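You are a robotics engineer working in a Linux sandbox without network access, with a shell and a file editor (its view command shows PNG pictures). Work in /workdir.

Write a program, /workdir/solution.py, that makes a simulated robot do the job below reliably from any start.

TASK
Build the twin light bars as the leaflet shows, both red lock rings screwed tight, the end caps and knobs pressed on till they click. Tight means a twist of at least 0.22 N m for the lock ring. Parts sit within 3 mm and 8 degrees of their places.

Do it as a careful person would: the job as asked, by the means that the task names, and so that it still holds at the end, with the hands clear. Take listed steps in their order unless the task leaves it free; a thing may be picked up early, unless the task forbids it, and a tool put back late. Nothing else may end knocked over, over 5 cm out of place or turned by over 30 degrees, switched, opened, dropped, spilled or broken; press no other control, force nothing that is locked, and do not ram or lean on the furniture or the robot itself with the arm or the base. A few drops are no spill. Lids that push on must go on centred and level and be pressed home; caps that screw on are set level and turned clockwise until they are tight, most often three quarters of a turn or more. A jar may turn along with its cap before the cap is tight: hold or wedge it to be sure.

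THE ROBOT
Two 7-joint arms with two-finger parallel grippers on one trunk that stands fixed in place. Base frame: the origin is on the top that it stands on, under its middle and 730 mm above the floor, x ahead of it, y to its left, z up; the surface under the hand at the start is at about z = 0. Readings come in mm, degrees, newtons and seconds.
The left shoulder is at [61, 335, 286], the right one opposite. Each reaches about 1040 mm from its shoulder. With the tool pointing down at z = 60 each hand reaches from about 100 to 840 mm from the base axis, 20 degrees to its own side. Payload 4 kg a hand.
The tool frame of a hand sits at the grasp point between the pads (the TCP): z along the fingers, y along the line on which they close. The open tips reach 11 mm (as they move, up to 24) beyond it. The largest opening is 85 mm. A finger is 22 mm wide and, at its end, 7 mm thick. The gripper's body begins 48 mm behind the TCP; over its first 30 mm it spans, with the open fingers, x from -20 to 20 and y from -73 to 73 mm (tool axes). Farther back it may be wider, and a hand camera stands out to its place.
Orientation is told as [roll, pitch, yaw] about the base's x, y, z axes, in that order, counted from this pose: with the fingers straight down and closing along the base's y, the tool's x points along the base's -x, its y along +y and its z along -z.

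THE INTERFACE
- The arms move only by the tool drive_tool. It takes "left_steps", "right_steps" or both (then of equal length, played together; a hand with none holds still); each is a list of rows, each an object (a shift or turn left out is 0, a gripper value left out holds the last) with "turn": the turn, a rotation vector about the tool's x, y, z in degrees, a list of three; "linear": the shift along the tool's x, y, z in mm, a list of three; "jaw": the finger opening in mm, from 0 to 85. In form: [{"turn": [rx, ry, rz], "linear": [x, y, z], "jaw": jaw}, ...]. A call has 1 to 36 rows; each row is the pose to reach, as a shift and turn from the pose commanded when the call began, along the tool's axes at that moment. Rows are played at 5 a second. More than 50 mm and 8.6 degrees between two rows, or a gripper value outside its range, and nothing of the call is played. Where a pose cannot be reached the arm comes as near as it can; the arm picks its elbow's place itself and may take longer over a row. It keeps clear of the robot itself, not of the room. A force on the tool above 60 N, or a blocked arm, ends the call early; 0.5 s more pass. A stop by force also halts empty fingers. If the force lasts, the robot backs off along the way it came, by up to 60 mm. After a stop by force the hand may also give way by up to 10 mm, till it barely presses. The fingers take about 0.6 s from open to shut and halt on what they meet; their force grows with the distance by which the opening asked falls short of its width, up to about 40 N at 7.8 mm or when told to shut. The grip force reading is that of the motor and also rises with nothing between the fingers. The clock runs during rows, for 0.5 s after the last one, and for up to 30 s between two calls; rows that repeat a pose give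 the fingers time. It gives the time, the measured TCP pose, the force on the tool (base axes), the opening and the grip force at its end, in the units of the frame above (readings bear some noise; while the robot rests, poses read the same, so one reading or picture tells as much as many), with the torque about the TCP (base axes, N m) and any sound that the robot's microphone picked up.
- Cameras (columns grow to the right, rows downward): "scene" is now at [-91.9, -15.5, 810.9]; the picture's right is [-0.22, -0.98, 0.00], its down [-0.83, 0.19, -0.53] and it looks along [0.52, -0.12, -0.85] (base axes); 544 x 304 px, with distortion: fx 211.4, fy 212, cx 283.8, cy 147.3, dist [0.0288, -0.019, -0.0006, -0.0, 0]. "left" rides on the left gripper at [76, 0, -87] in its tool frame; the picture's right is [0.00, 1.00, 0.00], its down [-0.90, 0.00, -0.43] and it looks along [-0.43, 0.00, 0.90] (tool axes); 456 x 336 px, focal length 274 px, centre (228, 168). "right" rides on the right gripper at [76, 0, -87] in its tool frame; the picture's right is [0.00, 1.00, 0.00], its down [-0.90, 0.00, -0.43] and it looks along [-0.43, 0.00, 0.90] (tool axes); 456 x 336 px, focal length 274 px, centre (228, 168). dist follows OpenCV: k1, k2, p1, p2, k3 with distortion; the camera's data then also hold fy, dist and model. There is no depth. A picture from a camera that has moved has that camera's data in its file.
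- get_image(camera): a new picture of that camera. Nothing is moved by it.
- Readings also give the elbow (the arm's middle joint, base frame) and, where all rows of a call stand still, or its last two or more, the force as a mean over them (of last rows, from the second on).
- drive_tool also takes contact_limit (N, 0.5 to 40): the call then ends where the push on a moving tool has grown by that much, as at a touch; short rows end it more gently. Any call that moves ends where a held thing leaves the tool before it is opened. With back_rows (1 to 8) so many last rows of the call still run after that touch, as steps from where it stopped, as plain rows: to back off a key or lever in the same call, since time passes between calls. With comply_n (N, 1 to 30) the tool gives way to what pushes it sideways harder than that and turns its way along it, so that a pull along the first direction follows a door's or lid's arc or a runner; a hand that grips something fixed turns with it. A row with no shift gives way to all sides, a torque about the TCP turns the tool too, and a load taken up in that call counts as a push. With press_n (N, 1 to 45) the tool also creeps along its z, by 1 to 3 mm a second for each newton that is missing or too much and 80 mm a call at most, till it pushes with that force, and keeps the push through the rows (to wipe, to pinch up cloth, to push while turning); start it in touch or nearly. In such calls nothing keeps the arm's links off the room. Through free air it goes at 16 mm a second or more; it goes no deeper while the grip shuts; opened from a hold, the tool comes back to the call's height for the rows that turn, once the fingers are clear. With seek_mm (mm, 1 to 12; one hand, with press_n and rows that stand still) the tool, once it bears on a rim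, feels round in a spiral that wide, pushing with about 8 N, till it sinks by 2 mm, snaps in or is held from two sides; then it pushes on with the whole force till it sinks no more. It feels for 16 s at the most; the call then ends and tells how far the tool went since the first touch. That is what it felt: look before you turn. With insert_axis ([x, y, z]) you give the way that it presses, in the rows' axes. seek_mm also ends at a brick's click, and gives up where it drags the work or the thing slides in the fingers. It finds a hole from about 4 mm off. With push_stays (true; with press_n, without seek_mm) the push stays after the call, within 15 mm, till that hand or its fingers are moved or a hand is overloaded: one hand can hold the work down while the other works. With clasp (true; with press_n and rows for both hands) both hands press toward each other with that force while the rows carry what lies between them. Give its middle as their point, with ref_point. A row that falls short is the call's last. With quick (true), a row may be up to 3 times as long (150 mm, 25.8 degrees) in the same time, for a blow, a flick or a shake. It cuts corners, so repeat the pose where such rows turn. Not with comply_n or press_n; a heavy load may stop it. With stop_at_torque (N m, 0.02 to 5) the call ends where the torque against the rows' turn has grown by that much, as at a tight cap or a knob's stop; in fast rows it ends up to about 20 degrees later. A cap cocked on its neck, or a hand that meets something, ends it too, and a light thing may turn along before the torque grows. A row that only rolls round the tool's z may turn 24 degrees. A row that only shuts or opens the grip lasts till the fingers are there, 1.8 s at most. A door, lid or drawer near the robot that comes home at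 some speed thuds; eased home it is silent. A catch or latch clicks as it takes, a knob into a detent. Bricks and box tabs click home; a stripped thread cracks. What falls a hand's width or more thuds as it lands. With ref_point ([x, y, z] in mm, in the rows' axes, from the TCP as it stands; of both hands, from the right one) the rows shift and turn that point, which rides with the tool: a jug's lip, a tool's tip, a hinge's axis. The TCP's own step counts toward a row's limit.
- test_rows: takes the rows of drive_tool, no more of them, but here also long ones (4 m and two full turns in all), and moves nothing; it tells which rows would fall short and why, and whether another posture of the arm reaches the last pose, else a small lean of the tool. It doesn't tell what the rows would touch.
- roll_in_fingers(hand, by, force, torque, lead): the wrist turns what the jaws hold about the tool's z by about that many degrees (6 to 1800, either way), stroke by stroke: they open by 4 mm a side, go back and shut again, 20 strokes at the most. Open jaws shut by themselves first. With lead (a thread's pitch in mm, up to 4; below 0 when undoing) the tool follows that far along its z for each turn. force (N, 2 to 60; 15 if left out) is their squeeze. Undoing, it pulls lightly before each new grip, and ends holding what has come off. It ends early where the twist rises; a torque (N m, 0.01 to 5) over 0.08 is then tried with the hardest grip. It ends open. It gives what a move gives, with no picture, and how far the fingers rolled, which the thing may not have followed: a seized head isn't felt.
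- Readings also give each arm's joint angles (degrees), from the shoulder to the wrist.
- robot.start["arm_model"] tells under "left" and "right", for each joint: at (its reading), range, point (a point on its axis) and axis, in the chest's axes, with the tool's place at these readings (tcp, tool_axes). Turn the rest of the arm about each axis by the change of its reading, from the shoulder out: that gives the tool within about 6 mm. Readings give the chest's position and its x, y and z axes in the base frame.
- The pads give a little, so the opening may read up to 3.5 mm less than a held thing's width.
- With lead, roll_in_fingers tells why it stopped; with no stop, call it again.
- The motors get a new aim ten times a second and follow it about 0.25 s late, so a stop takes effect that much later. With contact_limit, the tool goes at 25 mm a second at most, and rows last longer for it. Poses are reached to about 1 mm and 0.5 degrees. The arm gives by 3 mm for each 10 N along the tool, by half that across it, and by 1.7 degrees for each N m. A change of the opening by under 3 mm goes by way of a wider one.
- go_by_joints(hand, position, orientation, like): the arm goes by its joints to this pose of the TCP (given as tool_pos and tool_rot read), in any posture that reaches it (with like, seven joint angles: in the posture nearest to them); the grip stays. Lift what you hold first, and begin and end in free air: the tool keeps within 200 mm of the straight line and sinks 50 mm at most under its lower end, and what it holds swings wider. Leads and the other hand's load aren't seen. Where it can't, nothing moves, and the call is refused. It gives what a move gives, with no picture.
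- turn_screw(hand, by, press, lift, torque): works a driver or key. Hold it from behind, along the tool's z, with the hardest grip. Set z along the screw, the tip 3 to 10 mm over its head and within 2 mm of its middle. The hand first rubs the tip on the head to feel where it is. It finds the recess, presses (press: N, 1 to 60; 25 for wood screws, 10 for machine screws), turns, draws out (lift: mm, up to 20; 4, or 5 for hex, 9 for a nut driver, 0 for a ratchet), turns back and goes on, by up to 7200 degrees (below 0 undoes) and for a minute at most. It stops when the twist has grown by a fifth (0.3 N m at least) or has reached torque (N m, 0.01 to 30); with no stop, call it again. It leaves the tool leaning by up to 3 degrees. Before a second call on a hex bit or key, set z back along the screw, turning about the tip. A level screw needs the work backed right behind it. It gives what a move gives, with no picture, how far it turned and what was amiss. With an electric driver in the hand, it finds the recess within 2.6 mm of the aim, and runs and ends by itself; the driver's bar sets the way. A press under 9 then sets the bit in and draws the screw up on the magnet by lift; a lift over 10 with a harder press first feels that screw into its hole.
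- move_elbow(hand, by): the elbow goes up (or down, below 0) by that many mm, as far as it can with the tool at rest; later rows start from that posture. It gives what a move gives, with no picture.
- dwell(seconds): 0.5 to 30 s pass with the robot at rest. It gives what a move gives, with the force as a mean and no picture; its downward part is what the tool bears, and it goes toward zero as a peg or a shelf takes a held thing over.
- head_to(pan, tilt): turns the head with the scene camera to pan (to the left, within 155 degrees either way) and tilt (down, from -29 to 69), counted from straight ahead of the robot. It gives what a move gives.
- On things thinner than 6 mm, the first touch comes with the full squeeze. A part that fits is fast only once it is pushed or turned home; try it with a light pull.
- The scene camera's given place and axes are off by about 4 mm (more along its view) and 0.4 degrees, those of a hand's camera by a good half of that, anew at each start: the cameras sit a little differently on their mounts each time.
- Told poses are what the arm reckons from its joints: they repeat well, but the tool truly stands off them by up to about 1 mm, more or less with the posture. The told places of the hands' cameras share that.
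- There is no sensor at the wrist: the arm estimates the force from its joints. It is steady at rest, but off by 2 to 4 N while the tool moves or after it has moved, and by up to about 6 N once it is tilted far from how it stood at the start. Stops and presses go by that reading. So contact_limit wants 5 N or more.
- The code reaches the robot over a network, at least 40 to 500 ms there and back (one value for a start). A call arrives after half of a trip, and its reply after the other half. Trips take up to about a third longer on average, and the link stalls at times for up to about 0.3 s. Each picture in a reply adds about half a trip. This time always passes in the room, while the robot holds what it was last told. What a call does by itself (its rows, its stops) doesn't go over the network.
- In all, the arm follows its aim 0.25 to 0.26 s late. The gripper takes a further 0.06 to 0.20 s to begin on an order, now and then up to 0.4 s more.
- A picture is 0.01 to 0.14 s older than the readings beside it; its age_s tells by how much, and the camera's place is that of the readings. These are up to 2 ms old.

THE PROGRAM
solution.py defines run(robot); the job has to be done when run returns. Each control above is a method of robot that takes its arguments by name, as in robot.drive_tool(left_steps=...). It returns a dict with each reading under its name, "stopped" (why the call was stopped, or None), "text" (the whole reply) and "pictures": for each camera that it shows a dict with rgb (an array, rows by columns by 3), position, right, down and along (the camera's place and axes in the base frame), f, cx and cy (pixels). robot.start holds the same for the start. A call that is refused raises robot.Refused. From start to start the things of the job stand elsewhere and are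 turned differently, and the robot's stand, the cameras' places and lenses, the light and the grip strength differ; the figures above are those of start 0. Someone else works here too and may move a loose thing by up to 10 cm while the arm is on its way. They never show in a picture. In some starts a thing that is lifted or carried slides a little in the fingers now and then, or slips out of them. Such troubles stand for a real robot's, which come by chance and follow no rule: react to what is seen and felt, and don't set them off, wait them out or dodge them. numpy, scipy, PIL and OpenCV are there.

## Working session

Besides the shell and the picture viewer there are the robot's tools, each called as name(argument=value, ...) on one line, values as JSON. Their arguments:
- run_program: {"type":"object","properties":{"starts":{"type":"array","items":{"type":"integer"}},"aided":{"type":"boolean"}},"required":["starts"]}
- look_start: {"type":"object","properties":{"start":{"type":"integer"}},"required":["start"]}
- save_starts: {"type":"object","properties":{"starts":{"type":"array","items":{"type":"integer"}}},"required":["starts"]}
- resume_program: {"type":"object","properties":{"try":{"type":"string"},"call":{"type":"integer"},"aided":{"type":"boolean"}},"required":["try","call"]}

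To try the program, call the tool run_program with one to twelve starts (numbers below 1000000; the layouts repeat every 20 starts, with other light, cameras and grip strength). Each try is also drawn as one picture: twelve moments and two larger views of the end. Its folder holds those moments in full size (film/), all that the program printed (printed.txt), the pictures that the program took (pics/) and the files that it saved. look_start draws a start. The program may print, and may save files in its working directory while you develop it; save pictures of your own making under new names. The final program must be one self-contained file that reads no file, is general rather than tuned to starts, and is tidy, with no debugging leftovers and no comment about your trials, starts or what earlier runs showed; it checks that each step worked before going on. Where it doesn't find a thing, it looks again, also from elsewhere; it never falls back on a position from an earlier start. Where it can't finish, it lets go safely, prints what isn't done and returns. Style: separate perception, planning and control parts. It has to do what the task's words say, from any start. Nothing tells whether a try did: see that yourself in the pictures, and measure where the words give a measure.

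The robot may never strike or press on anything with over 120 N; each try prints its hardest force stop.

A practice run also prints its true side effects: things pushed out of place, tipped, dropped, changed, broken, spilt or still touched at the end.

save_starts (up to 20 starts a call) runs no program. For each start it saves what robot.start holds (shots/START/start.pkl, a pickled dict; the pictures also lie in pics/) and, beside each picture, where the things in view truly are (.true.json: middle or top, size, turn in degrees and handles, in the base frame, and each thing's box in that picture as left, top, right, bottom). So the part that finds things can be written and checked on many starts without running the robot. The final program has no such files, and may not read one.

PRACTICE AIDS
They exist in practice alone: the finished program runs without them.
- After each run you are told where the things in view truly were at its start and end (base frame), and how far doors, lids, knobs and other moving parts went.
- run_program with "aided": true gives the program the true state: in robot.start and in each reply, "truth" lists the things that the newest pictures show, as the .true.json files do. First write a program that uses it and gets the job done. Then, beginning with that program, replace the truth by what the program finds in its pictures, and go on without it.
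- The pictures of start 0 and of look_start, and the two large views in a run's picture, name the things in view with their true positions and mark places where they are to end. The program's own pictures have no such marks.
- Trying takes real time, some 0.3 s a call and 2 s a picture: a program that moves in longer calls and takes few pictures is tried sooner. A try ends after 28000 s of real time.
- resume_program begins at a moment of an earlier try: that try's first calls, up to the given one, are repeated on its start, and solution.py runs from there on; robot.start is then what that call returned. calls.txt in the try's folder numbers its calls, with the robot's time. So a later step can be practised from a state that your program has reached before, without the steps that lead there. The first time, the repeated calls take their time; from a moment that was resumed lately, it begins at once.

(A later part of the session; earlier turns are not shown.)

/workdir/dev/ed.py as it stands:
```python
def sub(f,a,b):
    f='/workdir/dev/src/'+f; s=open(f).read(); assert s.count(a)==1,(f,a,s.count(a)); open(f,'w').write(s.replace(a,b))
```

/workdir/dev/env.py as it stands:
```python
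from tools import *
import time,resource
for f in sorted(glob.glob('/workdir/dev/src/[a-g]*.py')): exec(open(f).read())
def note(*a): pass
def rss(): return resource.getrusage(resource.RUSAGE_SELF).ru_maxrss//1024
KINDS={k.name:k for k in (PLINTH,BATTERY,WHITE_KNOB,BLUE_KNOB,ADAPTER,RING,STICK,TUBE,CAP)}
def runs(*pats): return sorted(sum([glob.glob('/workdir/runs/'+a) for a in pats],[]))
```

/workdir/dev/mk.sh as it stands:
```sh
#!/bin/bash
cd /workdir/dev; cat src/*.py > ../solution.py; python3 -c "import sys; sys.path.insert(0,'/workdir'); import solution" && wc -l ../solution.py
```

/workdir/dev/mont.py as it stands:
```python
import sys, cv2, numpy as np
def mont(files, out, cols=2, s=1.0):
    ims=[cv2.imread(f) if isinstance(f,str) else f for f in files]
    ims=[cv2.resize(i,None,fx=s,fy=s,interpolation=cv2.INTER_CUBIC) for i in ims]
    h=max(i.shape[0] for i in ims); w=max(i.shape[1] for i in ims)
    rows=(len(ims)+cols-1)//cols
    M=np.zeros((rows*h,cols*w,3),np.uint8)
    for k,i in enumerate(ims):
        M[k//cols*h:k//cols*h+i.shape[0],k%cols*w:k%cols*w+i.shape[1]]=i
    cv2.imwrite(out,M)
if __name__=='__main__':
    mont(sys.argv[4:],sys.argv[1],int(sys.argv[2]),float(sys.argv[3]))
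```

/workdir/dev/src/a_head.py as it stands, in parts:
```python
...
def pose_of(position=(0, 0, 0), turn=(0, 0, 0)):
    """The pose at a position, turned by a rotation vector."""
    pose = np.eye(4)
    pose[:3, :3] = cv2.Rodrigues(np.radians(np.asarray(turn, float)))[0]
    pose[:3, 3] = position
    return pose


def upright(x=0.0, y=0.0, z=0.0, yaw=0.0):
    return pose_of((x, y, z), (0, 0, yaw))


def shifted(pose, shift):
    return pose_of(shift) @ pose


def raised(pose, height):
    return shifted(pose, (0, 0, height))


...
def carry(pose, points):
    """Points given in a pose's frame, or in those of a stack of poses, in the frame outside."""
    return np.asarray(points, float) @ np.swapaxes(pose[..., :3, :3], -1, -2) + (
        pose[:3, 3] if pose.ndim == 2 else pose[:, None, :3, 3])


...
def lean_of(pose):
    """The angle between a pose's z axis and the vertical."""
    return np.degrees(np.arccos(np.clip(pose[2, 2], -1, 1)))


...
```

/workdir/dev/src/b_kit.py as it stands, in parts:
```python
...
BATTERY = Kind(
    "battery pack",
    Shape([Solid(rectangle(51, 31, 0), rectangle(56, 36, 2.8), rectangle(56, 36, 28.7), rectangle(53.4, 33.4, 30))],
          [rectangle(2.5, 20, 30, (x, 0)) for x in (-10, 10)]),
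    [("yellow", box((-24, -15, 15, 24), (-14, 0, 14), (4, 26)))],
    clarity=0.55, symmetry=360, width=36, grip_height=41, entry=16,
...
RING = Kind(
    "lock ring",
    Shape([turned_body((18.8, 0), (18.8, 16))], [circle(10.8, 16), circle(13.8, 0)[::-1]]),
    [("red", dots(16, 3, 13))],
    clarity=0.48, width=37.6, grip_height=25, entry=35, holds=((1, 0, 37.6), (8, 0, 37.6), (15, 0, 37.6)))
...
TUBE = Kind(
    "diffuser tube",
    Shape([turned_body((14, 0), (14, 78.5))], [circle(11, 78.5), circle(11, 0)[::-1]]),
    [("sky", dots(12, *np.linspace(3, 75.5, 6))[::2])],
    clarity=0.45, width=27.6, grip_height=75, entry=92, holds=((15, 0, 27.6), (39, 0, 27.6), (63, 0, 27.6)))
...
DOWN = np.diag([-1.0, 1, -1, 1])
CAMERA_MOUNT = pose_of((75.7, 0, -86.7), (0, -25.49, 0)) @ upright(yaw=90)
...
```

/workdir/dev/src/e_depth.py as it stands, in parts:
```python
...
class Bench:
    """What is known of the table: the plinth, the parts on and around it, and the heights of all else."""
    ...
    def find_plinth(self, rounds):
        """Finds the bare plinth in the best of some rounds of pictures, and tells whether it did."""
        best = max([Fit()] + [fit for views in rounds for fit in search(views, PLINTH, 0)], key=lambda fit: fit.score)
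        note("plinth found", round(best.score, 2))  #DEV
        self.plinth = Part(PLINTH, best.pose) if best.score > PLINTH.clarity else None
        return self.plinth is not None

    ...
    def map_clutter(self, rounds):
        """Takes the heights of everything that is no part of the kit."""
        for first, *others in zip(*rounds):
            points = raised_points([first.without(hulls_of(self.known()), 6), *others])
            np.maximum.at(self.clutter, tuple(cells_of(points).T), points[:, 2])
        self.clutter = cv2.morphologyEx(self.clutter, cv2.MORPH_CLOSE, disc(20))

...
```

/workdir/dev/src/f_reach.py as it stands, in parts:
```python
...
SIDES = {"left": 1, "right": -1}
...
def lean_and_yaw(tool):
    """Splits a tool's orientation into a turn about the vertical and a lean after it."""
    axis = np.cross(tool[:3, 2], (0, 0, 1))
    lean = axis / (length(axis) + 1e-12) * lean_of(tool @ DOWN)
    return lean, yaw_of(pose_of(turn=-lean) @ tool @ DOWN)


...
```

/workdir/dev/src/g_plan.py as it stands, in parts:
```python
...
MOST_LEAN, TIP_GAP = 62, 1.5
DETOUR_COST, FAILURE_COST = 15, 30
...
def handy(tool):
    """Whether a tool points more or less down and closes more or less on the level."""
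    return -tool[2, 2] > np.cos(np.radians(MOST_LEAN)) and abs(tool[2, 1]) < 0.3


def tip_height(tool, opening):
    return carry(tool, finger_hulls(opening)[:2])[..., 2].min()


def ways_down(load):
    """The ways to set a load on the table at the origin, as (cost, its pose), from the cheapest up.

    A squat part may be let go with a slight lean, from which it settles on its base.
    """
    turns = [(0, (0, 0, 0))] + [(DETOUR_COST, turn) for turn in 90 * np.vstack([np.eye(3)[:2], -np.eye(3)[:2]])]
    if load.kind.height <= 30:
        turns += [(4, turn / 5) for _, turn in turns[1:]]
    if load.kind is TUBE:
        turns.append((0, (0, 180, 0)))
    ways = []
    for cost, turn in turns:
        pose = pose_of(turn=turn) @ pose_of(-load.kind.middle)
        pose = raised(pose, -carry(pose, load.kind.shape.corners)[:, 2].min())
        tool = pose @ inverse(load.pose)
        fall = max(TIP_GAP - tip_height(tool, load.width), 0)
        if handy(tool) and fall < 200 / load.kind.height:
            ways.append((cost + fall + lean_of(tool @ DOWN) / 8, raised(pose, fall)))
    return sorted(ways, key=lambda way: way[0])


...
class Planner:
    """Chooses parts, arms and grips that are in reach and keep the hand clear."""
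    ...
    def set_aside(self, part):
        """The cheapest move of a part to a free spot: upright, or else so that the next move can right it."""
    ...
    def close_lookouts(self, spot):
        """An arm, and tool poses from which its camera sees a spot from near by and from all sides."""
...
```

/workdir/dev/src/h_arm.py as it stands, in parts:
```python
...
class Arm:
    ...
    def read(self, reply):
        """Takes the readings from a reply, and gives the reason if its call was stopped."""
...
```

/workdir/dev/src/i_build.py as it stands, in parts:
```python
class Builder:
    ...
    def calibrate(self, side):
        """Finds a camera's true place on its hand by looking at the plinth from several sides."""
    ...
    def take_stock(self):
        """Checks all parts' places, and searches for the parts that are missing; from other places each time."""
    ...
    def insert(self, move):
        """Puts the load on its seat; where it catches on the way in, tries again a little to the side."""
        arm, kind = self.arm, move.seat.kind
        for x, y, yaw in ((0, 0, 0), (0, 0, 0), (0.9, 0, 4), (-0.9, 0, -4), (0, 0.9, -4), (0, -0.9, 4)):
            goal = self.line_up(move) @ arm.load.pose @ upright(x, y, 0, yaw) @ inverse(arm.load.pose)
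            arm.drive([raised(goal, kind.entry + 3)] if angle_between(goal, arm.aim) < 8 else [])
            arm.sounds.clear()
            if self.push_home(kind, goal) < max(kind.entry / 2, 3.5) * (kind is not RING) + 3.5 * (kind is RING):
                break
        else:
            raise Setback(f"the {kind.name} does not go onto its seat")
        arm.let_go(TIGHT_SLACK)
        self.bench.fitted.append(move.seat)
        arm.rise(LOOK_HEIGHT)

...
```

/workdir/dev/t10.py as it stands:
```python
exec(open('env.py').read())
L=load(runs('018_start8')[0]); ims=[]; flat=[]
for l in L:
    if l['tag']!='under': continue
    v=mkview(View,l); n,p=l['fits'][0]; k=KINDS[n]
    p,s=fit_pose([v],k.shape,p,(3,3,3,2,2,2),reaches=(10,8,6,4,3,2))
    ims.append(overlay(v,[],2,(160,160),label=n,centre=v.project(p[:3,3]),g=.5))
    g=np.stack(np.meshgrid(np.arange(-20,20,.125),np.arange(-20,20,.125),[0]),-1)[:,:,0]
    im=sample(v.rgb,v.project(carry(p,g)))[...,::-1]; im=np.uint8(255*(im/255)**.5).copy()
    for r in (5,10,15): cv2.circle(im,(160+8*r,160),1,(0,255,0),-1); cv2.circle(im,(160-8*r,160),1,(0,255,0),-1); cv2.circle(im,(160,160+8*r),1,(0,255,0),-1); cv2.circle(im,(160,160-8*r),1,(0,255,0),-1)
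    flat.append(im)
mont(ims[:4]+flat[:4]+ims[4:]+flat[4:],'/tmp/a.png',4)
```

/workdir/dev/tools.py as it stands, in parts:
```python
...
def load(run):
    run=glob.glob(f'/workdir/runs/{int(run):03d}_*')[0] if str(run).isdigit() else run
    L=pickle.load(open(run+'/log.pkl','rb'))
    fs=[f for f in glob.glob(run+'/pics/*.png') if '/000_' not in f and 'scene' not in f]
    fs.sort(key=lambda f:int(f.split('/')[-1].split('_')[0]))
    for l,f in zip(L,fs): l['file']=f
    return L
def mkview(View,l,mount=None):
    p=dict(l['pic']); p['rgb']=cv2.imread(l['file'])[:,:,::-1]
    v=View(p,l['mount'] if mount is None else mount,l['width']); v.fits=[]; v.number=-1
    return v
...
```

```bash
cd /workdir/dev; sed -i 's/^KINDS={k.name/K={k.name/' env.py; sed -i 's/KINDS\[/K[/g' t10.py; cat t8.py; cat tools.py; cat pv.py; ls ../runs; time python3 t8.py '017_start*' '016*' 2>&1 | tail -80
```

```text
exec(open('env.py').read())
def note(*a):
    if a[0] in('found','spare'): print(('!' if a[0]=='spare' else '')+a[1].split()[-1][:2],a[3],end=' ')
    if a[0]=='plinth found': print('PL',a[1],end=' ')
for s in runs(*sys.argv[1:]):
    try: L=load(s)[:44]
    except Exception: continue
    b=Bench(); t0=time.time()
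    V=[mkview(View,l) for l in L if l['tag'] in('survey','stereo')]; b.find_plinth([V[k::3] for k in range(3)]); t1=time.time()
    if len(L)<44: print(); continue
    m={side:b.calibrate([mkview(View,l) for l in L if l['tag']=='calib' and l['side']==side]) for side in SIDES}
    V=[mkview(View,l,m[l['side']]) for l in L if l['tag'] in('survey','stereo')]
    b.take_stock(V[::3]); print(s[-12:],len(b.loose),round(t1-t0),round(time.time()-t1),rss())
import sys,pickle,glob; sys.path.insert(0,'/workdir/dev')
from mont import mont
import numpy as np, cv2
np.set_printoptions(precision=2,suppress=True,linewidth=170)
def overlay(view,items,s=5,size=None,g=0.65,label=None,centre=None):
    """items: (shape, pose)"""
    P=[view.outline(sh,np.linalg.inv(view.pose)@po)[1] for sh,po in items]
    A=np.vstack(P) if P else np.zeros((0,2))
    im=view.rgb
    if size is None: x0=y0=0; h,w=im.shape[:2]
    else:
        w,h=size; c=((A.min(0)+A.max(0))/2 if centre is None else np.array(centre)); c=np.clip(c,0,im.shape[1::-1]); x0,y0=int(c[0]-w/2),int(c[1]-h/2)
    im=np.pad(im,((400,400),(400,400),(0,0)))[400+y0:400+y0+h,400+x0:400+x0+w,::-1]
    im=cv2.resize((255*(im/255.)**g).astype('u1'),None,fx=s,fy=s,interpolation=cv2.INTER_CUBIC)
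    for p in A:
        q=(p-[x0,y0]+.5)*s-.5
        if np.abs(q).max()<1e4: cv2.circle(im,(int(round(q[0])),int(round(q[1]))),1 if s>2 else 0,(0,255,0),-1)
    if label: cv2.putText(im,label,(3,14),0,0.5,(0,255,255),1)
    return im
def load(run):
    run=glob.glob(f'/workdir/runs/{int(run):03d}_*')[0] if str(run).isdigit() else run
    L=pickle.load(open(run+'/log.pkl','rb'))
    fs=[f for f in glob.glob(run+'/pics/*.png') if '/000_' not in f and 'scene' not in f]
    fs.sort(key=lambda f:int(f.split('/')[-1].split('_')[0]))
    for l,f in zip(L,fs): l['file']=f
    return L
def mkview(View,l,mount=None):
    p=dict(l['pic']); p['rgb']=cv2.imread(l['file'])[:,:,::-1]
    v=View(p,l['mount'] if mount is None else mount,l['width']); v.fits=[]; v.number=-1
    return v
NAMES={'battery pack':'battery','white knob':'white knob','blue knob':'blue knob','foot adapter':'adapter','lock ring':'ring','light stick':'stick','diffuser tube':'tube','end cap':'cap','light bar plinth':'plinth'}
def truths(L):
    T=[]
    for l in L:
        for t in l['truth'] or []:
            if not any(u['name']==t['name'] and np.linalg.norm(np.subtract(u['centre'],t['centre']))<5 for u in T): T.append(t)
    return T
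"""pv.py RUN [-c size] idx... : pictures with their fits"""
from tools import *
for f in ['a_head','b_kit','c_fit']: exec(open(f'/workdir/dev/src/{f}.py').read())
K={k.name:k for k in (PLINTH,BATTERY,WHITE_KNOB,BLUE_KNOB,ADAPTER,RING,STICK,TUBE,CAP)}
a=sys.argv[1:]; L=load(glob.glob('/workdir/runs/'+a.pop(0))[0]); size=None
if a[0]=='-c': size=(int(a[1]),)*2; a=a[2:]
ims=[]
for i in a:
    l=L[int(i)]; v=mkview(View,l); items=[(K[n].shape,p) for n,p in l['fits']]
    c=v.project(carry(items[0][1],items[0][0].corners.mean(0))) if items else (228,200)
    ims.append(overlay(v,items,max(1,400//size[0]) if size else 1,size,label=f"{i} {l['tag']}",centre=c))
mont(ims,'/tmp/a.png',min(4 if size else 3,len(ims)))
002_start1
003_start8
004_start8
005_start8
006_start8
007_start8
008_start8
009_start14
010_start0
010_start1
010_start11
010_start12
010_start16
010_start18
010_start2
010_start4
010_start6
010_start7
011_start1
011_start11
011_start13
011_start5
012_start3
012_start9
013_start3
013_start9
014_start3
014_start9
015_start3
015_start9
016_start3
016_start9
017_start0
017_start1
017_start10
017_start11
017_start14
017_start17
017_start2
017_start4
017_start5
017_start6
017_start7
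017_start8
018_start8
PL 0.33 st 0.58 st 0.55 st 0.47 st 0.45 tu 0.7 tu 0.66 tu 0.6 tu 0.56 pa 0.68 ri 0.69 ri 0.65 ad 0.61 ad 0.51 ca 0.85 ca 0.75 kn 0.79 !kn 0.37 kn 0.69 !kn 0.29 s/016_start3 17 3 3 337
PL 0.64 st 0.63 st 0.62 st 0.59 st 0.56 tu 0.8 tu 0.77 tu 0.75 tu 0.65 pa 0.82 ri 0.87 ri 0.75 ad 0.71 ad 0.64 ca 0.9 ca 0.85 !ca 0.46 !ca 0.25 kn 0.92 !kn 0.43 kn 0.72 !kn 0.31 !kn 0.26 !kn 0.26 s/016_start9 17 4 3 337
PL 0.65 st 0.63 st 0.56 st 0.55 st 0.5 tu 0.74 tu 0.73 tu 0.72 tu 0.69 pa 0.7 ri 0.74 ri 0.71 ad 0.59 ad 0.43 !ad 0.33 !ad 0.29 ca 0.84 ca 0.8 !ca 0.33 !ca 0.28 !ca 0.27 kn 0.85 !kn 0.44 kn 0.7 !kn 0.29 !kn 0.28 s/017_start1 17 2 4 337
PL 0.69 st 0.61 st 0.56 st 0.54 st 0.52 tu 0.72 tu 0.72 tu 0.7 tu 0.69 pa 0.83 ri 0.8 ri 0.73 ad 0.67 ad 0.62 ca 0.8 ca 0.78 !ca 0.28 !ca 0.27 !ca 0.26 kn 0.95 !kn 0.45 kn 0.74 !kn 0.33 !kn 0.28 !kn 0.26 /017_start10 17 2 3 349
PL 0.5 st 0.64 st 0.57 st 0.57 st 0.51 tu 0.75 tu 0.7 tu 0.59 tu 0.57 pa 0.74 ri 0.74 ri 0.68 ad 0.61 ad 0.6 ca 0.86 ca 0.8 !ca 0.26 kn 0.83 !kn 0.52 kn 0.76 !kn 0.31 !kn 0.3 !kn 0.26 /017_start11 17 3 3 349
PL 0.45 st 0.68 st 0.68 st 0.63 st 0.63 tu 0.81 tu 0.78 tu 0.75 tu 0.74 pa 0.87 ri 0.84 ri 0.79 ad 0.67 ad 0.62 ca 0.92 ca 0.92 !ca 0.39 !ca 0.28 kn 0.96 !kn 0.39 kn 0.85 !kn 0.31 !kn 0.26 /017_start14 17 3 3 349
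PL 0.47 
PL 0.36 st 0.53 st 0.53 st 0.51 st 0.51 tu 0.76 tu 0.75 tu 0.75 tu 0.72 pa 0.73 ri 0.81 ri 0.76 ad 0.63 ad 0.6 !ad 0.27 ca 0.89 ca 0.74 !ca 0.35 !ca 0.33 !ca 0.25 kn 0.81 !kn 0.37 kn 0.72 !kn 0.32 !kn 0.27 s/017_start2 17 3 3 349
PL 0.57 st 0.58 st 0.55 st 0.54 st 0.51 tu 0.71 tu 0.7 tu 0.69 tu 0.66 pa 0.76 ri 0.8 ri 0.74 ad 0.63 ad 0.63 ca 0.77 ca 0.72 !ca 0.28 kn 0.87 !kn 0.39 kn 0.68 !kn 0.3 !kn 0.27 !kn 0.27 s/017_start7 17 3 4 353
PL 0.57 st 0.66 st 0.63 st 0.63 st 0.62 tu 0.8 tu 0.79 tu 0.77 tu 0.72 pa 0.78 ri 0.84 ri 0.84 ad 0.73 ad 0.56 !ad 0.31 !ad 0.29 ca 0.91 ca 0.9 !ca 0.32 !ca 0.28 !ca 0.26 kn 0.92 !kn 0.38 kn 0.77 !kn 0.27 !kn 0.26 s/017_start8 17 2 4 353
real	0m59.948s
user	0m59.286s
sys	0m0.857s
```

```bash
cd /workdir/dev; cat >> env.py <<'E'
def mkbench(s):
    L=load(runs(s)[0])[:44]
    b=Bench()
    V=[mkview(View,l) for l in L if l['tag'] in('survey','stereo')]; b.find_plinth([V[k::3] for k in range(3)])
    m={side:b.calibrate([mkview(View,l) for l in L if l['tag']=='calib' and l['side']==side]) for side in SIDES}
    V=[mkview(View,l,m[l['side']]) for l in L if l['tag'] in('survey','stereo')]
    b.take_stock(V[::3]); b.map_clutter([V[k::3] for k in range(3)])
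    return b,V
def rest(kind,x,y,yaw,turn):
    p=upright(yaw=yaw)@pose_of(turn=turn)@pose_of(-kind.middle)
    return shifted(p,(x,y,-carry(p,kind.shape.corners)[:,2].min()))
def desc(m):
    if not m.side: return 'NONE'
    return f"{m.side} c{m.cost:.1f} w{m.load.width:.0f} leanG {lean_of(m.grasp@DOWN):.0f} tipG {tip_height(m.grasp,m.load.width):.1f} leanR {lean_of(m.release@DOWN):.0f} ends {lean_of(m.release@m.load.pose):.0f} at {np.round((m.release@m.load.pose)[:3,3])}"
E
cat > t13.py <<'E'
exec(open('env.py').read())
b,V=mkbench(sys.argv[1]); P=Planner(b)
rng=np.random.default_rng(1)
for kind in KINDS:
    part=[p for p in b.loose if p.kind is kind][0]; old=part.pose
    for turn in [(90,0,0),(180,0,0)]+([(0,90,0)] if kind is BATTERY else []):
        part.pose=rest(kind,*old[:2,3],rng.uniform(0,360),turn)
        for n in range(4):
            t=time.time(); m=P.set_aside(part)
            print(kind.name,turn,n,desc(m),round(time.time()-t,1))
            if not m.side: break
            part.pose=m.release@m.load.pose
            if lean_of(part.pose)<25 or kind is TUBE and lean_of(part.pose)>170: break
            part.pose=raised(part.pose,-carry(part.pose,kind.shape.corners)[:,2].min())
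    part.pose=old
    t=time.time(); side,tools=P.close_lookouts(part.middle); print('  lookouts',side,[(np.round(x[:3,3]).tolist(),round(lean_and_yaw(x)[1]),round(lean_of(x@DOWN))) for x in tools],round(time.time()-t,1))
print(rss())
E
python3 t13.py 017_start8
```

```text
light stick (90, 0, 0) 0 right c20.3 w28 leanG 0 tipG 6.0 leanR 0 ends 90 at [108. 180.  14.] 0.4
light stick (90, 0, 0) 1 right c19.7 w15 leanG 0 tipG 6.0 leanR 0 ends 90 at [312. 290.  14.] 0.4
light stick (90, 0, 0) 2 right c19.2 w15 leanG 0 tipG 6.0 leanR 0 ends 90 at [312. 290.  14.] 0.3
light stick (90, 0, 0) 3 right c19.2 w15 leanG 0 tipG 6.0 leanR 0 ends 90 at [312. 290.  14.] 0.3
light stick (180, 0, 0) 0 left c30.1 w15 leanG 60 tipG 39.5 leanR 30 ends 90 at [ 194. -200.   14.] 0.3
light stick (180, 0, 0) 1 left c15.3 w15 leanG 30 tipG 1.6 leanR 60 ends 0 at [ 248. -200.   -0.] 0.1
  lookouts right [([60.0, 187.0, 146.0], 120, 20), ([61.0, 188.0, 146.0], 150, 20), ([59.0, 160.0, 141.0], -90, 0), ([57.0, 188.0, 146.0], 30, 20)] 0.1
diffuser tube (90, 0, 0) 0 right c16.6 w28 leanG 30 tipG 1.6 leanR 60 ends 0 at [ 455. -105.    0.] 0.2
diffuser tube (180, 0, 0) 0 left c3.2 w28 leanG 0 tipG 55.5 leanR 0 ends 180 at [ 248. -200.   78.] 0.1
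  lookouts right [([438.0, -117.0, 164.0], 90, 20), ([489.0, -92.0, 133.0], 180, 0), ([438.0, -41.0, 133.0], -90, 0), ([413.0, -92.0, 164.0], 0, 20)] 0.1
battery pack (90, 0, 0) 0 left c18.3 w56 leanG 45 tipG 4.6 leanR 45 ends 0 at [220.  65.   0.] 0.3
battery pack (180, 0, 0) 0 right c33.3 w36 leanG 45 tipG 1.6 leanR 45 ends 90 at [207.  72.  28.] 4.0
battery pack (180, 0, 0) 1 left c16.8 w36 leanG 30 tipG 15.6 leanR 42 ends 18 at [ 243. -200.    8.] 0.3
battery pack (0, 90, 0) 0 right c16.9 w36 leanG 30 tipG 15.6 leanR 60 ends 0 at [160. 142.  -0.] 0.3
  lookouts left [([211.0, 57.0, 107.0], -120, 20), ([237.0, 55.0, 76.0], 180, 0), ([210.0, 28.0, 76.0], 90, 0), ([182.0, 55.0, 76.0], 0, 0)] 0.1
lock ring (90, 0, 0) 0 left c17.4 w38 leanG 30 tipG 6.4 leanR 42 ends 18 at [ 245. -200.    6.] 0.3
lock ring (180, 0, 0) 0 left c32.9 w38 leanG 45 tipG 1.6 leanR 45 ends 90 at [ 240. -200.   19.] 1.3
lock ring (180, 0, 0) 1 left c17.0 w38 leanG 30 tipG 6.4 leanR 42 ends 18 at [ 245. -200.    6.] 0.3
  lookouts left [([450.0, 126.0, 100.0], -90, 20), ([477.0, 124.0, 69.0], 180, 0), ([450.0, 96.0, 69.0], 90, 0), ([447.0, 124.0, 100.0], 0, 20)] 0.1
foot adapter (90, 0, 0) 0 left c19.7 w26 leanG 0 tipG 4.9 leanR 0 ends 90 at [ 260. -200.   13.] 0.1
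foot adapter (90, 0, 0) 1 left c19.6 w26 leanG 0 tipG 4.9 leanR 0 ends 90 at [ 260. -200.   13.] 0.1
foot adapter (90, 0, 0) 2 left c19.6 w26 leanG 0 tipG 4.9 leanR 0 ends 90 at [ 260. -200.   13.] 0.1
foot adapter (90, 0, 0) 3 left c19.6 w26 leanG 0 tipG 4.9 leanR 0 ends 90 at [ 260. -200.   13.] 0.1
foot adapter (180, 0, 0) 0 left c34.1 w26 leanG 45 tipG 6.7 leanR 45 ends 90 at [ 234. -200.   13.] 1.4
foot adapter (180, 0, 0) 1 left c19.5 w26 leanG 0 tipG 4.9 leanR 0 ends 90 at [ 260. -200.   13.] 0.1
foot adapter (180, 0, 0) 2 left c19.6 w26 leanG 0 tipG 4.9 leanR 0 ends 90 at [ 260. -200.   13.] 0.1
foot adapter (180, 0, 0) 3 left c19.6 w26 leanG 0 tipG 4.9 leanR 0 ends 90 at [ 260. -200.   13.] 0.1
  lookouts right [([258.0, -30.0, 105.0], 90, 20), ([286.0, -28.0, 74.0], 180, 0), ([258.0, -0.0, 74.0], -90, 0), ([256.0, -28.0, 105.0], 0, 20)] 0.1
end cap (90, 0, 0) 0 right c18.0 w28 leanG 30 tipG 1.6 leanR 42 ends 18 at [268. 261.   4.] 0.2
end cap (180, 0, 0) 0 right c35.4 w28 leanG 45 tipG 1.7 leanR 45 ends 90 at [ 218. -107.   14.] 3.3
end cap (180, 0, 0) 1 left c17.2 w28 leanG 30 tipG 1.6 leanR 42 ends 18 at [ 245. -202.    4.] 0.2
  lookouts right [([255.0, -126.0, 70.0], 90, 0), ([282.0, -99.0, 70.0], 180, 0), ([255.0, -71.0, 70.0], -90, 0), ([227.0, -99.0, 70.0], 0, 0)] 0.1
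blue knob (90, 0, 0) 0 left c18.1 w16 leanG 0 tipG 1.9 leanR 0 ends 90 at [ 252. -207.   10.] 0.2
blue knob (90, 0, 0) 1 right c17.8 w20 leanG 45 tipG 2.8 leanR 45 ends 0 at [265. 262.  -0.] 0.1
blue knob (180, 0, 0) 0 left c36.1 w20 leanG 60 tipG 3.5 leanR 30 ends 90 at [ 256. -200.   10.] 1.2
blue knob (180, 0, 0) 1 left c19.1 w20 leanG 30 tipG 1.8 leanR 42 ends 18 at [169. -55.   3.] 0.1
  lookouts left [([200.0, -23.0, 100.0], -90, 20), ([202.0, -26.0, 100.0], 180, 20), ([200.0, -53.0, 69.0], 90, 0), ([198.0, -27.0, 100.0], 30, 20)] 0.1
white knob (90, 0, 0) 0 right c19.2 w20 leanG 30 tipG 1.8 leanR 42 ends 18 at [267. 261.   3.] 0.1
white knob (180, 0, 0) 0 left c38.1 w20 leanG 45 tipG 4.6 leanR 45 ends 90 at [ 240. -200.   11.] 2.0
white knob (180, 0, 0) 1 left c18.9 w20 leanG 30 tipG 1.8 leanR 42 ends 18 at [ 245. -200.    3.] 0.1
  lookouts right [([147.0, 10.0, 182.0], 120, 20), ([119.0, 62.0, 100.0], 180, 20), ([117.0, 90.0, 69.0], -90, 0), ([142.0, 48.0, 95.0], -30, 0)] 0.1
416
```

```bash
cd /workdir/dev; python3 - <<'E'
from ed import sub
f='src/g_plan.py'
sub(f,'''    """Whether a tool points more or less down and closes more or less on the level."""
    return -tool[2, 2] > np.cos(np.radians(MOST_LEAN)) and abs(tool[2, 1]) < 0.3''',
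'''    """Whether a tool points more or less down, closes more or less on the level and has its camera off the table."""
    return -tool[2, 2] > np.cos(np.radians(MOST_LEAN)) and abs(tool[2, 1]) < 0.3 and tool[2] @ CAMERA_MOUNT[:, 3] > 35''')
sub(f,"[(DETOUR_COST, turn) for turn in 90","[(2 * DETOUR_COST, turn) for turn in 90")
E
cat ed.py; python3 t13.py 017_start8 | grep -v lookouts
```

```text
def sub(f,a,b):
    f='/workdir/dev/src/'+f; s=open(f).read(); assert s.count(a)==1,(f,a,s.count(a)); open(f,'w').write(s.replace(a,b))
light stick (90, 0, 0) 0 right c20.3 w28 leanG 0 tipG 6.0 leanR 0 ends 90 at [108. 180.  14.] 0.4
light stick (90, 0, 0) 1 right c19.7 w15 leanG 0 tipG 6.0 leanR 0 ends 90 at [312. 290.  14.] 0.3
light stick (90, 0, 0) 2 right c19.2 w15 leanG 0 tipG 6.0 leanR 0 ends 90 at [312. 290.  14.] 0.3
light stick (90, 0, 0) 3 right c19.2 w15 leanG 0 tipG 6.0 leanR 0 ends 90 at [312. 290.  14.] 0.3
light stick (180, 0, 0) 0 left c30.1 w15 leanG 60 tipG 39.5 leanR 30 ends 90 at [ 194. -200.   14.] 0.3
light stick (180, 0, 0) 1 left c15.3 w15 leanG 30 tipG 1.6 leanR 60 ends 0 at [ 248. -200.   -0.] 0.1
diffuser tube (90, 0, 0) 0 right c16.6 w28 leanG 30 tipG 1.6 leanR 60 ends 0 at [ 455. -105.    0.] 0.2
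diffuser tube (180, 0, 0) 0 left c3.2 w28 leanG 0 tipG 55.5 leanR 0 ends 180 at [ 248. -200.   78.] 0.1
battery pack (90, 0, 0) 0 left c18.3 w56 leanG 45 tipG 4.6 leanR 45 ends 0 at [220.  65.   0.] 0.3
battery pack (180, 0, 0) 0 right c33.3 w36 leanG 45 tipG 1.6 leanR 45 ends 90 at [207.  72.  28.] 3.8
battery pack (180, 0, 0) 1 left c16.8 w36 leanG 30 tipG 15.6 leanR 42 ends 18 at [ 243. -200.    8.] 0.3
battery pack (0, 90, 0) 0 right c16.9 w36 leanG 30 tipG 15.6 leanR 60 ends 0 at [160. 142.  -0.] 0.3
lock ring (90, 0, 0) 0 left c17.4 w38 leanG 30 tipG 6.4 leanR 42 ends 18 at [ 245. -200.    6.] 0.3
lock ring (180, 0, 0) 0 left c32.9 w38 leanG 45 tipG 1.6 leanR 45 ends 90 at [ 240. -200.   19.] 1.2
lock ring (180, 0, 0) 1 left c17.0 w38 leanG 30 tipG 6.4 leanR 42 ends 18 at [ 245. -200.    6.] 0.3
foot adapter (90, 0, 0) 0 left c19.7 w26 leanG 0 tipG 4.9 leanR 0 ends 90 at [ 260. -200.   13.] 0.1
foot adapter (90, 0, 0) 1 left c19.6 w26 leanG 0 tipG 4.9 leanR 0 ends 90 at [ 260. -200.   13.] 0.1
foot adapter (90, 0, 0) 2 left c19.6 w26 leanG 0 tipG 4.9 leanR 0 ends 90 at [ 260. -200.   13.] 0.1
foot adapter (90, 0, 0) 3 left c19.6 w26 leanG 0 tipG 4.9 leanR 0 ends 90 at [ 260. -200.   13.] 0.1
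foot adapter (180, 0, 0) 0 left c34.1 w26 leanG 45 tipG 6.7 leanR 45 ends 90 at [ 234. -200.   13.] 1.4
foot adapter (180, 0, 0) 1 left c19.5 w26 leanG 0 tipG 4.9 leanR 0 ends 90 at [ 260. -200.   13.] 0.1
foot adapter (180, 0, 0) 2 left c19.6 w26 leanG 0 tipG 4.9 leanR 0 ends 90 at [ 260. -200.   13.] 0.1
foot adapter (180, 0, 0) 3 left c19.6 w26 leanG 0 tipG 4.9 leanR 0 ends 90 at [ 260. -200.   13.] 0.1
end cap (90, 0, 0) 0 right c18.0 w28 leanG 30 tipG 1.6 leanR 42 ends 18 at [268. 261.   4.] 0.2
end cap (180, 0, 0) 0 right c35.4 w28 leanG 45 tipG 1.7 leanR 45 ends 90 at [ 218. -107.   14.] 3.2
end cap (180, 0, 0) 1 left c17.2 w28 leanG 30 tipG 1.6 leanR 42 ends 18 at [ 245. -202.    4.] 0.2
blue knob (90, 0, 0) 0 left c18.1 w16 leanG 0 tipG 1.9 leanR 0 ends 90 at [ 252. -207.   10.] 0.2
blue knob (90, 0, 0) 1 right c17.8 w20 leanG 45 tipG 2.8 leanR 45 ends 0 at [265. 262.  -0.] 0.1
blue knob (180, 0, 0) 0 left c36.1 w20 leanG 60 tipG 3.5 leanR 30 ends 90 at [ 256. -200.   10.] 1.2
blue knob (180, 0, 0) 1 left c19.1 w20 leanG 30 tipG 1.8 leanR 42 ends 18 at [169. -55.   3.] 0.1
white knob (90, 0, 0) 0 right c19.2 w20 leanG 30 tipG 1.8 leanR 42 ends 18 at [267. 261.   3.] 0.1
white knob (180, 0, 0) 0 left c38.1 w20 leanG 45 tipG 4.6 leanR 45 ends 90 at [ 240. -200.   11.] 2.1
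white knob (180, 0, 0) 1 left c18.9 w20 leanG 30 tipG 1.8 leanR 42 ends 18 at [ 245. -200.    3.] 0.1
416Traceback (most recent call last):
  File "<stdin>", line 3, in <module>
  File "/workdir/dev/ed.py", line 2, in sub
    f='/workdir/dev/src/'+f; s=open(f).read(); assert s.count(a)==1,(f,a,s.count(a)); open(f,'w').write(s.replace(a,b))
                               ~~~~^^^
FileNotFoundError: [Errno 2] No such file or directory: '/workdir/dev/src/src/g_plan.py'
```

```bash
cd /workdir/dev; python3 - <<'E'
from ed import sub
f='g_plan.py'
sub(f,'''    """Whether a tool points more or less down and closes more or less on the level."""
    return -tool[2, 2] > np.cos(np.radians(MOST_LEAN)) and abs(tool[2, 1]) < 0.3''',
'''    """Whether a tool points more or less down, closes more or less on the level and has its camera off the table."""
    return -tool[2, 2] > np.cos(np.radians(MOST_LEAN)) and abs(tool[2, 1]) < 0.3 and tool[2] @ CAMERA_MOUNT[:, 3] > 35''')
sub(f,"[(DETOUR_COST, turn) for turn in 90","[(2 * DETOUR_COST, turn) for turn in 90")
E
python3 t13.py 017_start8 | grep -v lookouts | cut -c1-100
```

```text
light stick (90, 0, 0) 0 right c35.3 w28 leanG 0 tipG 6.0 leanR 0 ends 90 at [108. 180.  14.] 0.3
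light stick (90, 0, 0) 1 left c21.0 w15 leanG 33 tipG 2.0 leanR 60 ends 0 at [ 247. -200.    0.] 0.2
light stick (180, 0, 0) 0 left c45.1 w15 leanG 60 tipG 39.5 leanR 30 ends 90 at [ 194. -200.   14.] 
light stick (180, 0, 0) 1 left c15.3 w15 leanG 30 tipG 1.6 leanR 60 ends 0 at [ 248. -200.   -0.] 0.
diffuser tube (90, 0, 0) 0 right c17.5 w28 leanG 30 tipG 3.6 leanR 60 ends 0 at [ 248. -200.    0.] 
diffuser tube (180, 0, 0) 0 left c3.2 w28 leanG 0 tipG 55.5 leanR 0 ends 180 at [ 248. -200.   78.] 
battery pack (90, 0, 0) 0 left c18.7 w56 leanG 45 tipG 4.6 leanR 45 ends 0 at [220.  65.   0.] 0.2
battery pack (180, 0, 0) 0 right c48.2 w36 leanG 60 tipG 8.5 leanR 30 ends 90 at [233.  57.  28.] 2.
battery pack (180, 0, 0) 1 right c16.3 w36 leanG 45 tipG 14.6 leanR 45 ends 0 at [220.  65.   0.] 0.
battery pack (0, 90, 0) 0 left c16.8 w36 leanG 30 tipG 15.6 leanR 42 ends 18 at [ 243. -200.    8.] 
lock ring (90, 0, 0) 0 left c17.4 w38 leanG 30 tipG 6.4 leanR 42 ends 18 at [ 245. -200.    6.] 0.2
lock ring (180, 0, 0) 0 left c49.3 w38 leanG 45 tipG 4.4 leanR 45 ends 90 at [ 240. -200.   19.] 1.1
lock ring (180, 0, 0) 1 left c17.0 w38 leanG 30 tipG 6.4 leanR 42 ends 18 at [ 245. -200.    6.] 0.2
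foot adapter (90, 0, 0) 0 right c25.3 w26 leanG 15 tipG 6.1 leanR 57 ends 18 at [268. 260.   6.] 0.1
foot adapter (180, 0, 0) 0 left c49.1 w26 leanG 45 tipG 6.7 leanR 45 ends 90 at [ 234. -200.   13.] 
foot adapter (180, 0, 0) 1 left c21.7 w26 leanG 30 tipG 2.8 leanR 42 ends 18 at [ 243. -200.    6.] 
end cap (90, 0, 0) 0 right c18.0 w28 leanG 30 tipG 1.6 leanR 42 ends 18 at [268. 261.   4.] 0.2
end cap (180, 0, 0) 0 right c50.4 w28 leanG 45 tipG 1.7 leanR 45 ends 90 at [ 218. -107.   14.] 1.8
end cap (180, 0, 0) 1 left c17.2 w28 leanG 30 tipG 1.6 leanR 42 ends 18 at [ 245. -202.    4.] 0.2
blue knob (90, 0, 0) 0 right c21.4 w20 leanG 15 tipG 4.2 leanR 57 ends 18 at [267. 261.   3.] 0.2
blue knob (180, 0, 0) 0 left c51.1 w20 leanG 60 tipG 3.5 leanR 30 ends 90 at [ 256. -200.   10.] 0.7
blue knob (180, 0, 0) 1 left c19.3 w20 leanG 30 tipG 1.8 leanR 42 ends 18 at [ 245. -200.    3.] 0.1
white knob (90, 0, 0) 0 right c19.2 w20 leanG 30 tipG 1.8 leanR 42 ends 18 at [267. 261.   3.] 0.1
white knob (180, 0, 0) 0 left c53.1 w20 leanG 45 tipG 4.6 leanR 45 ends 90 at [ 240. -200.   11.] 1.
white knob (180, 0, 0) 1 left c18.9 w20 leanG 30 tipG 1.8 leanR 42 ends 18 at [ 245. -200.    3.] 0.
416
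```

```bash
cd /workdir/dev; python3 - <<'E'
from ed import sub
f='i_build.py'
sub(f,"< max(kind.entry / 2, 3.5) * (kind is not RING) + 3.5 * (kind is RING):","< (3.5 if kind is RING else kind.entry / 2):")
E
./mk.sh; free -m
```

```text
1852 ../solution.py
               total        used        free      shared  buff/cache   available
Mem:            3984         338        3462          13         405        3646
Swap:              0           0           0
```

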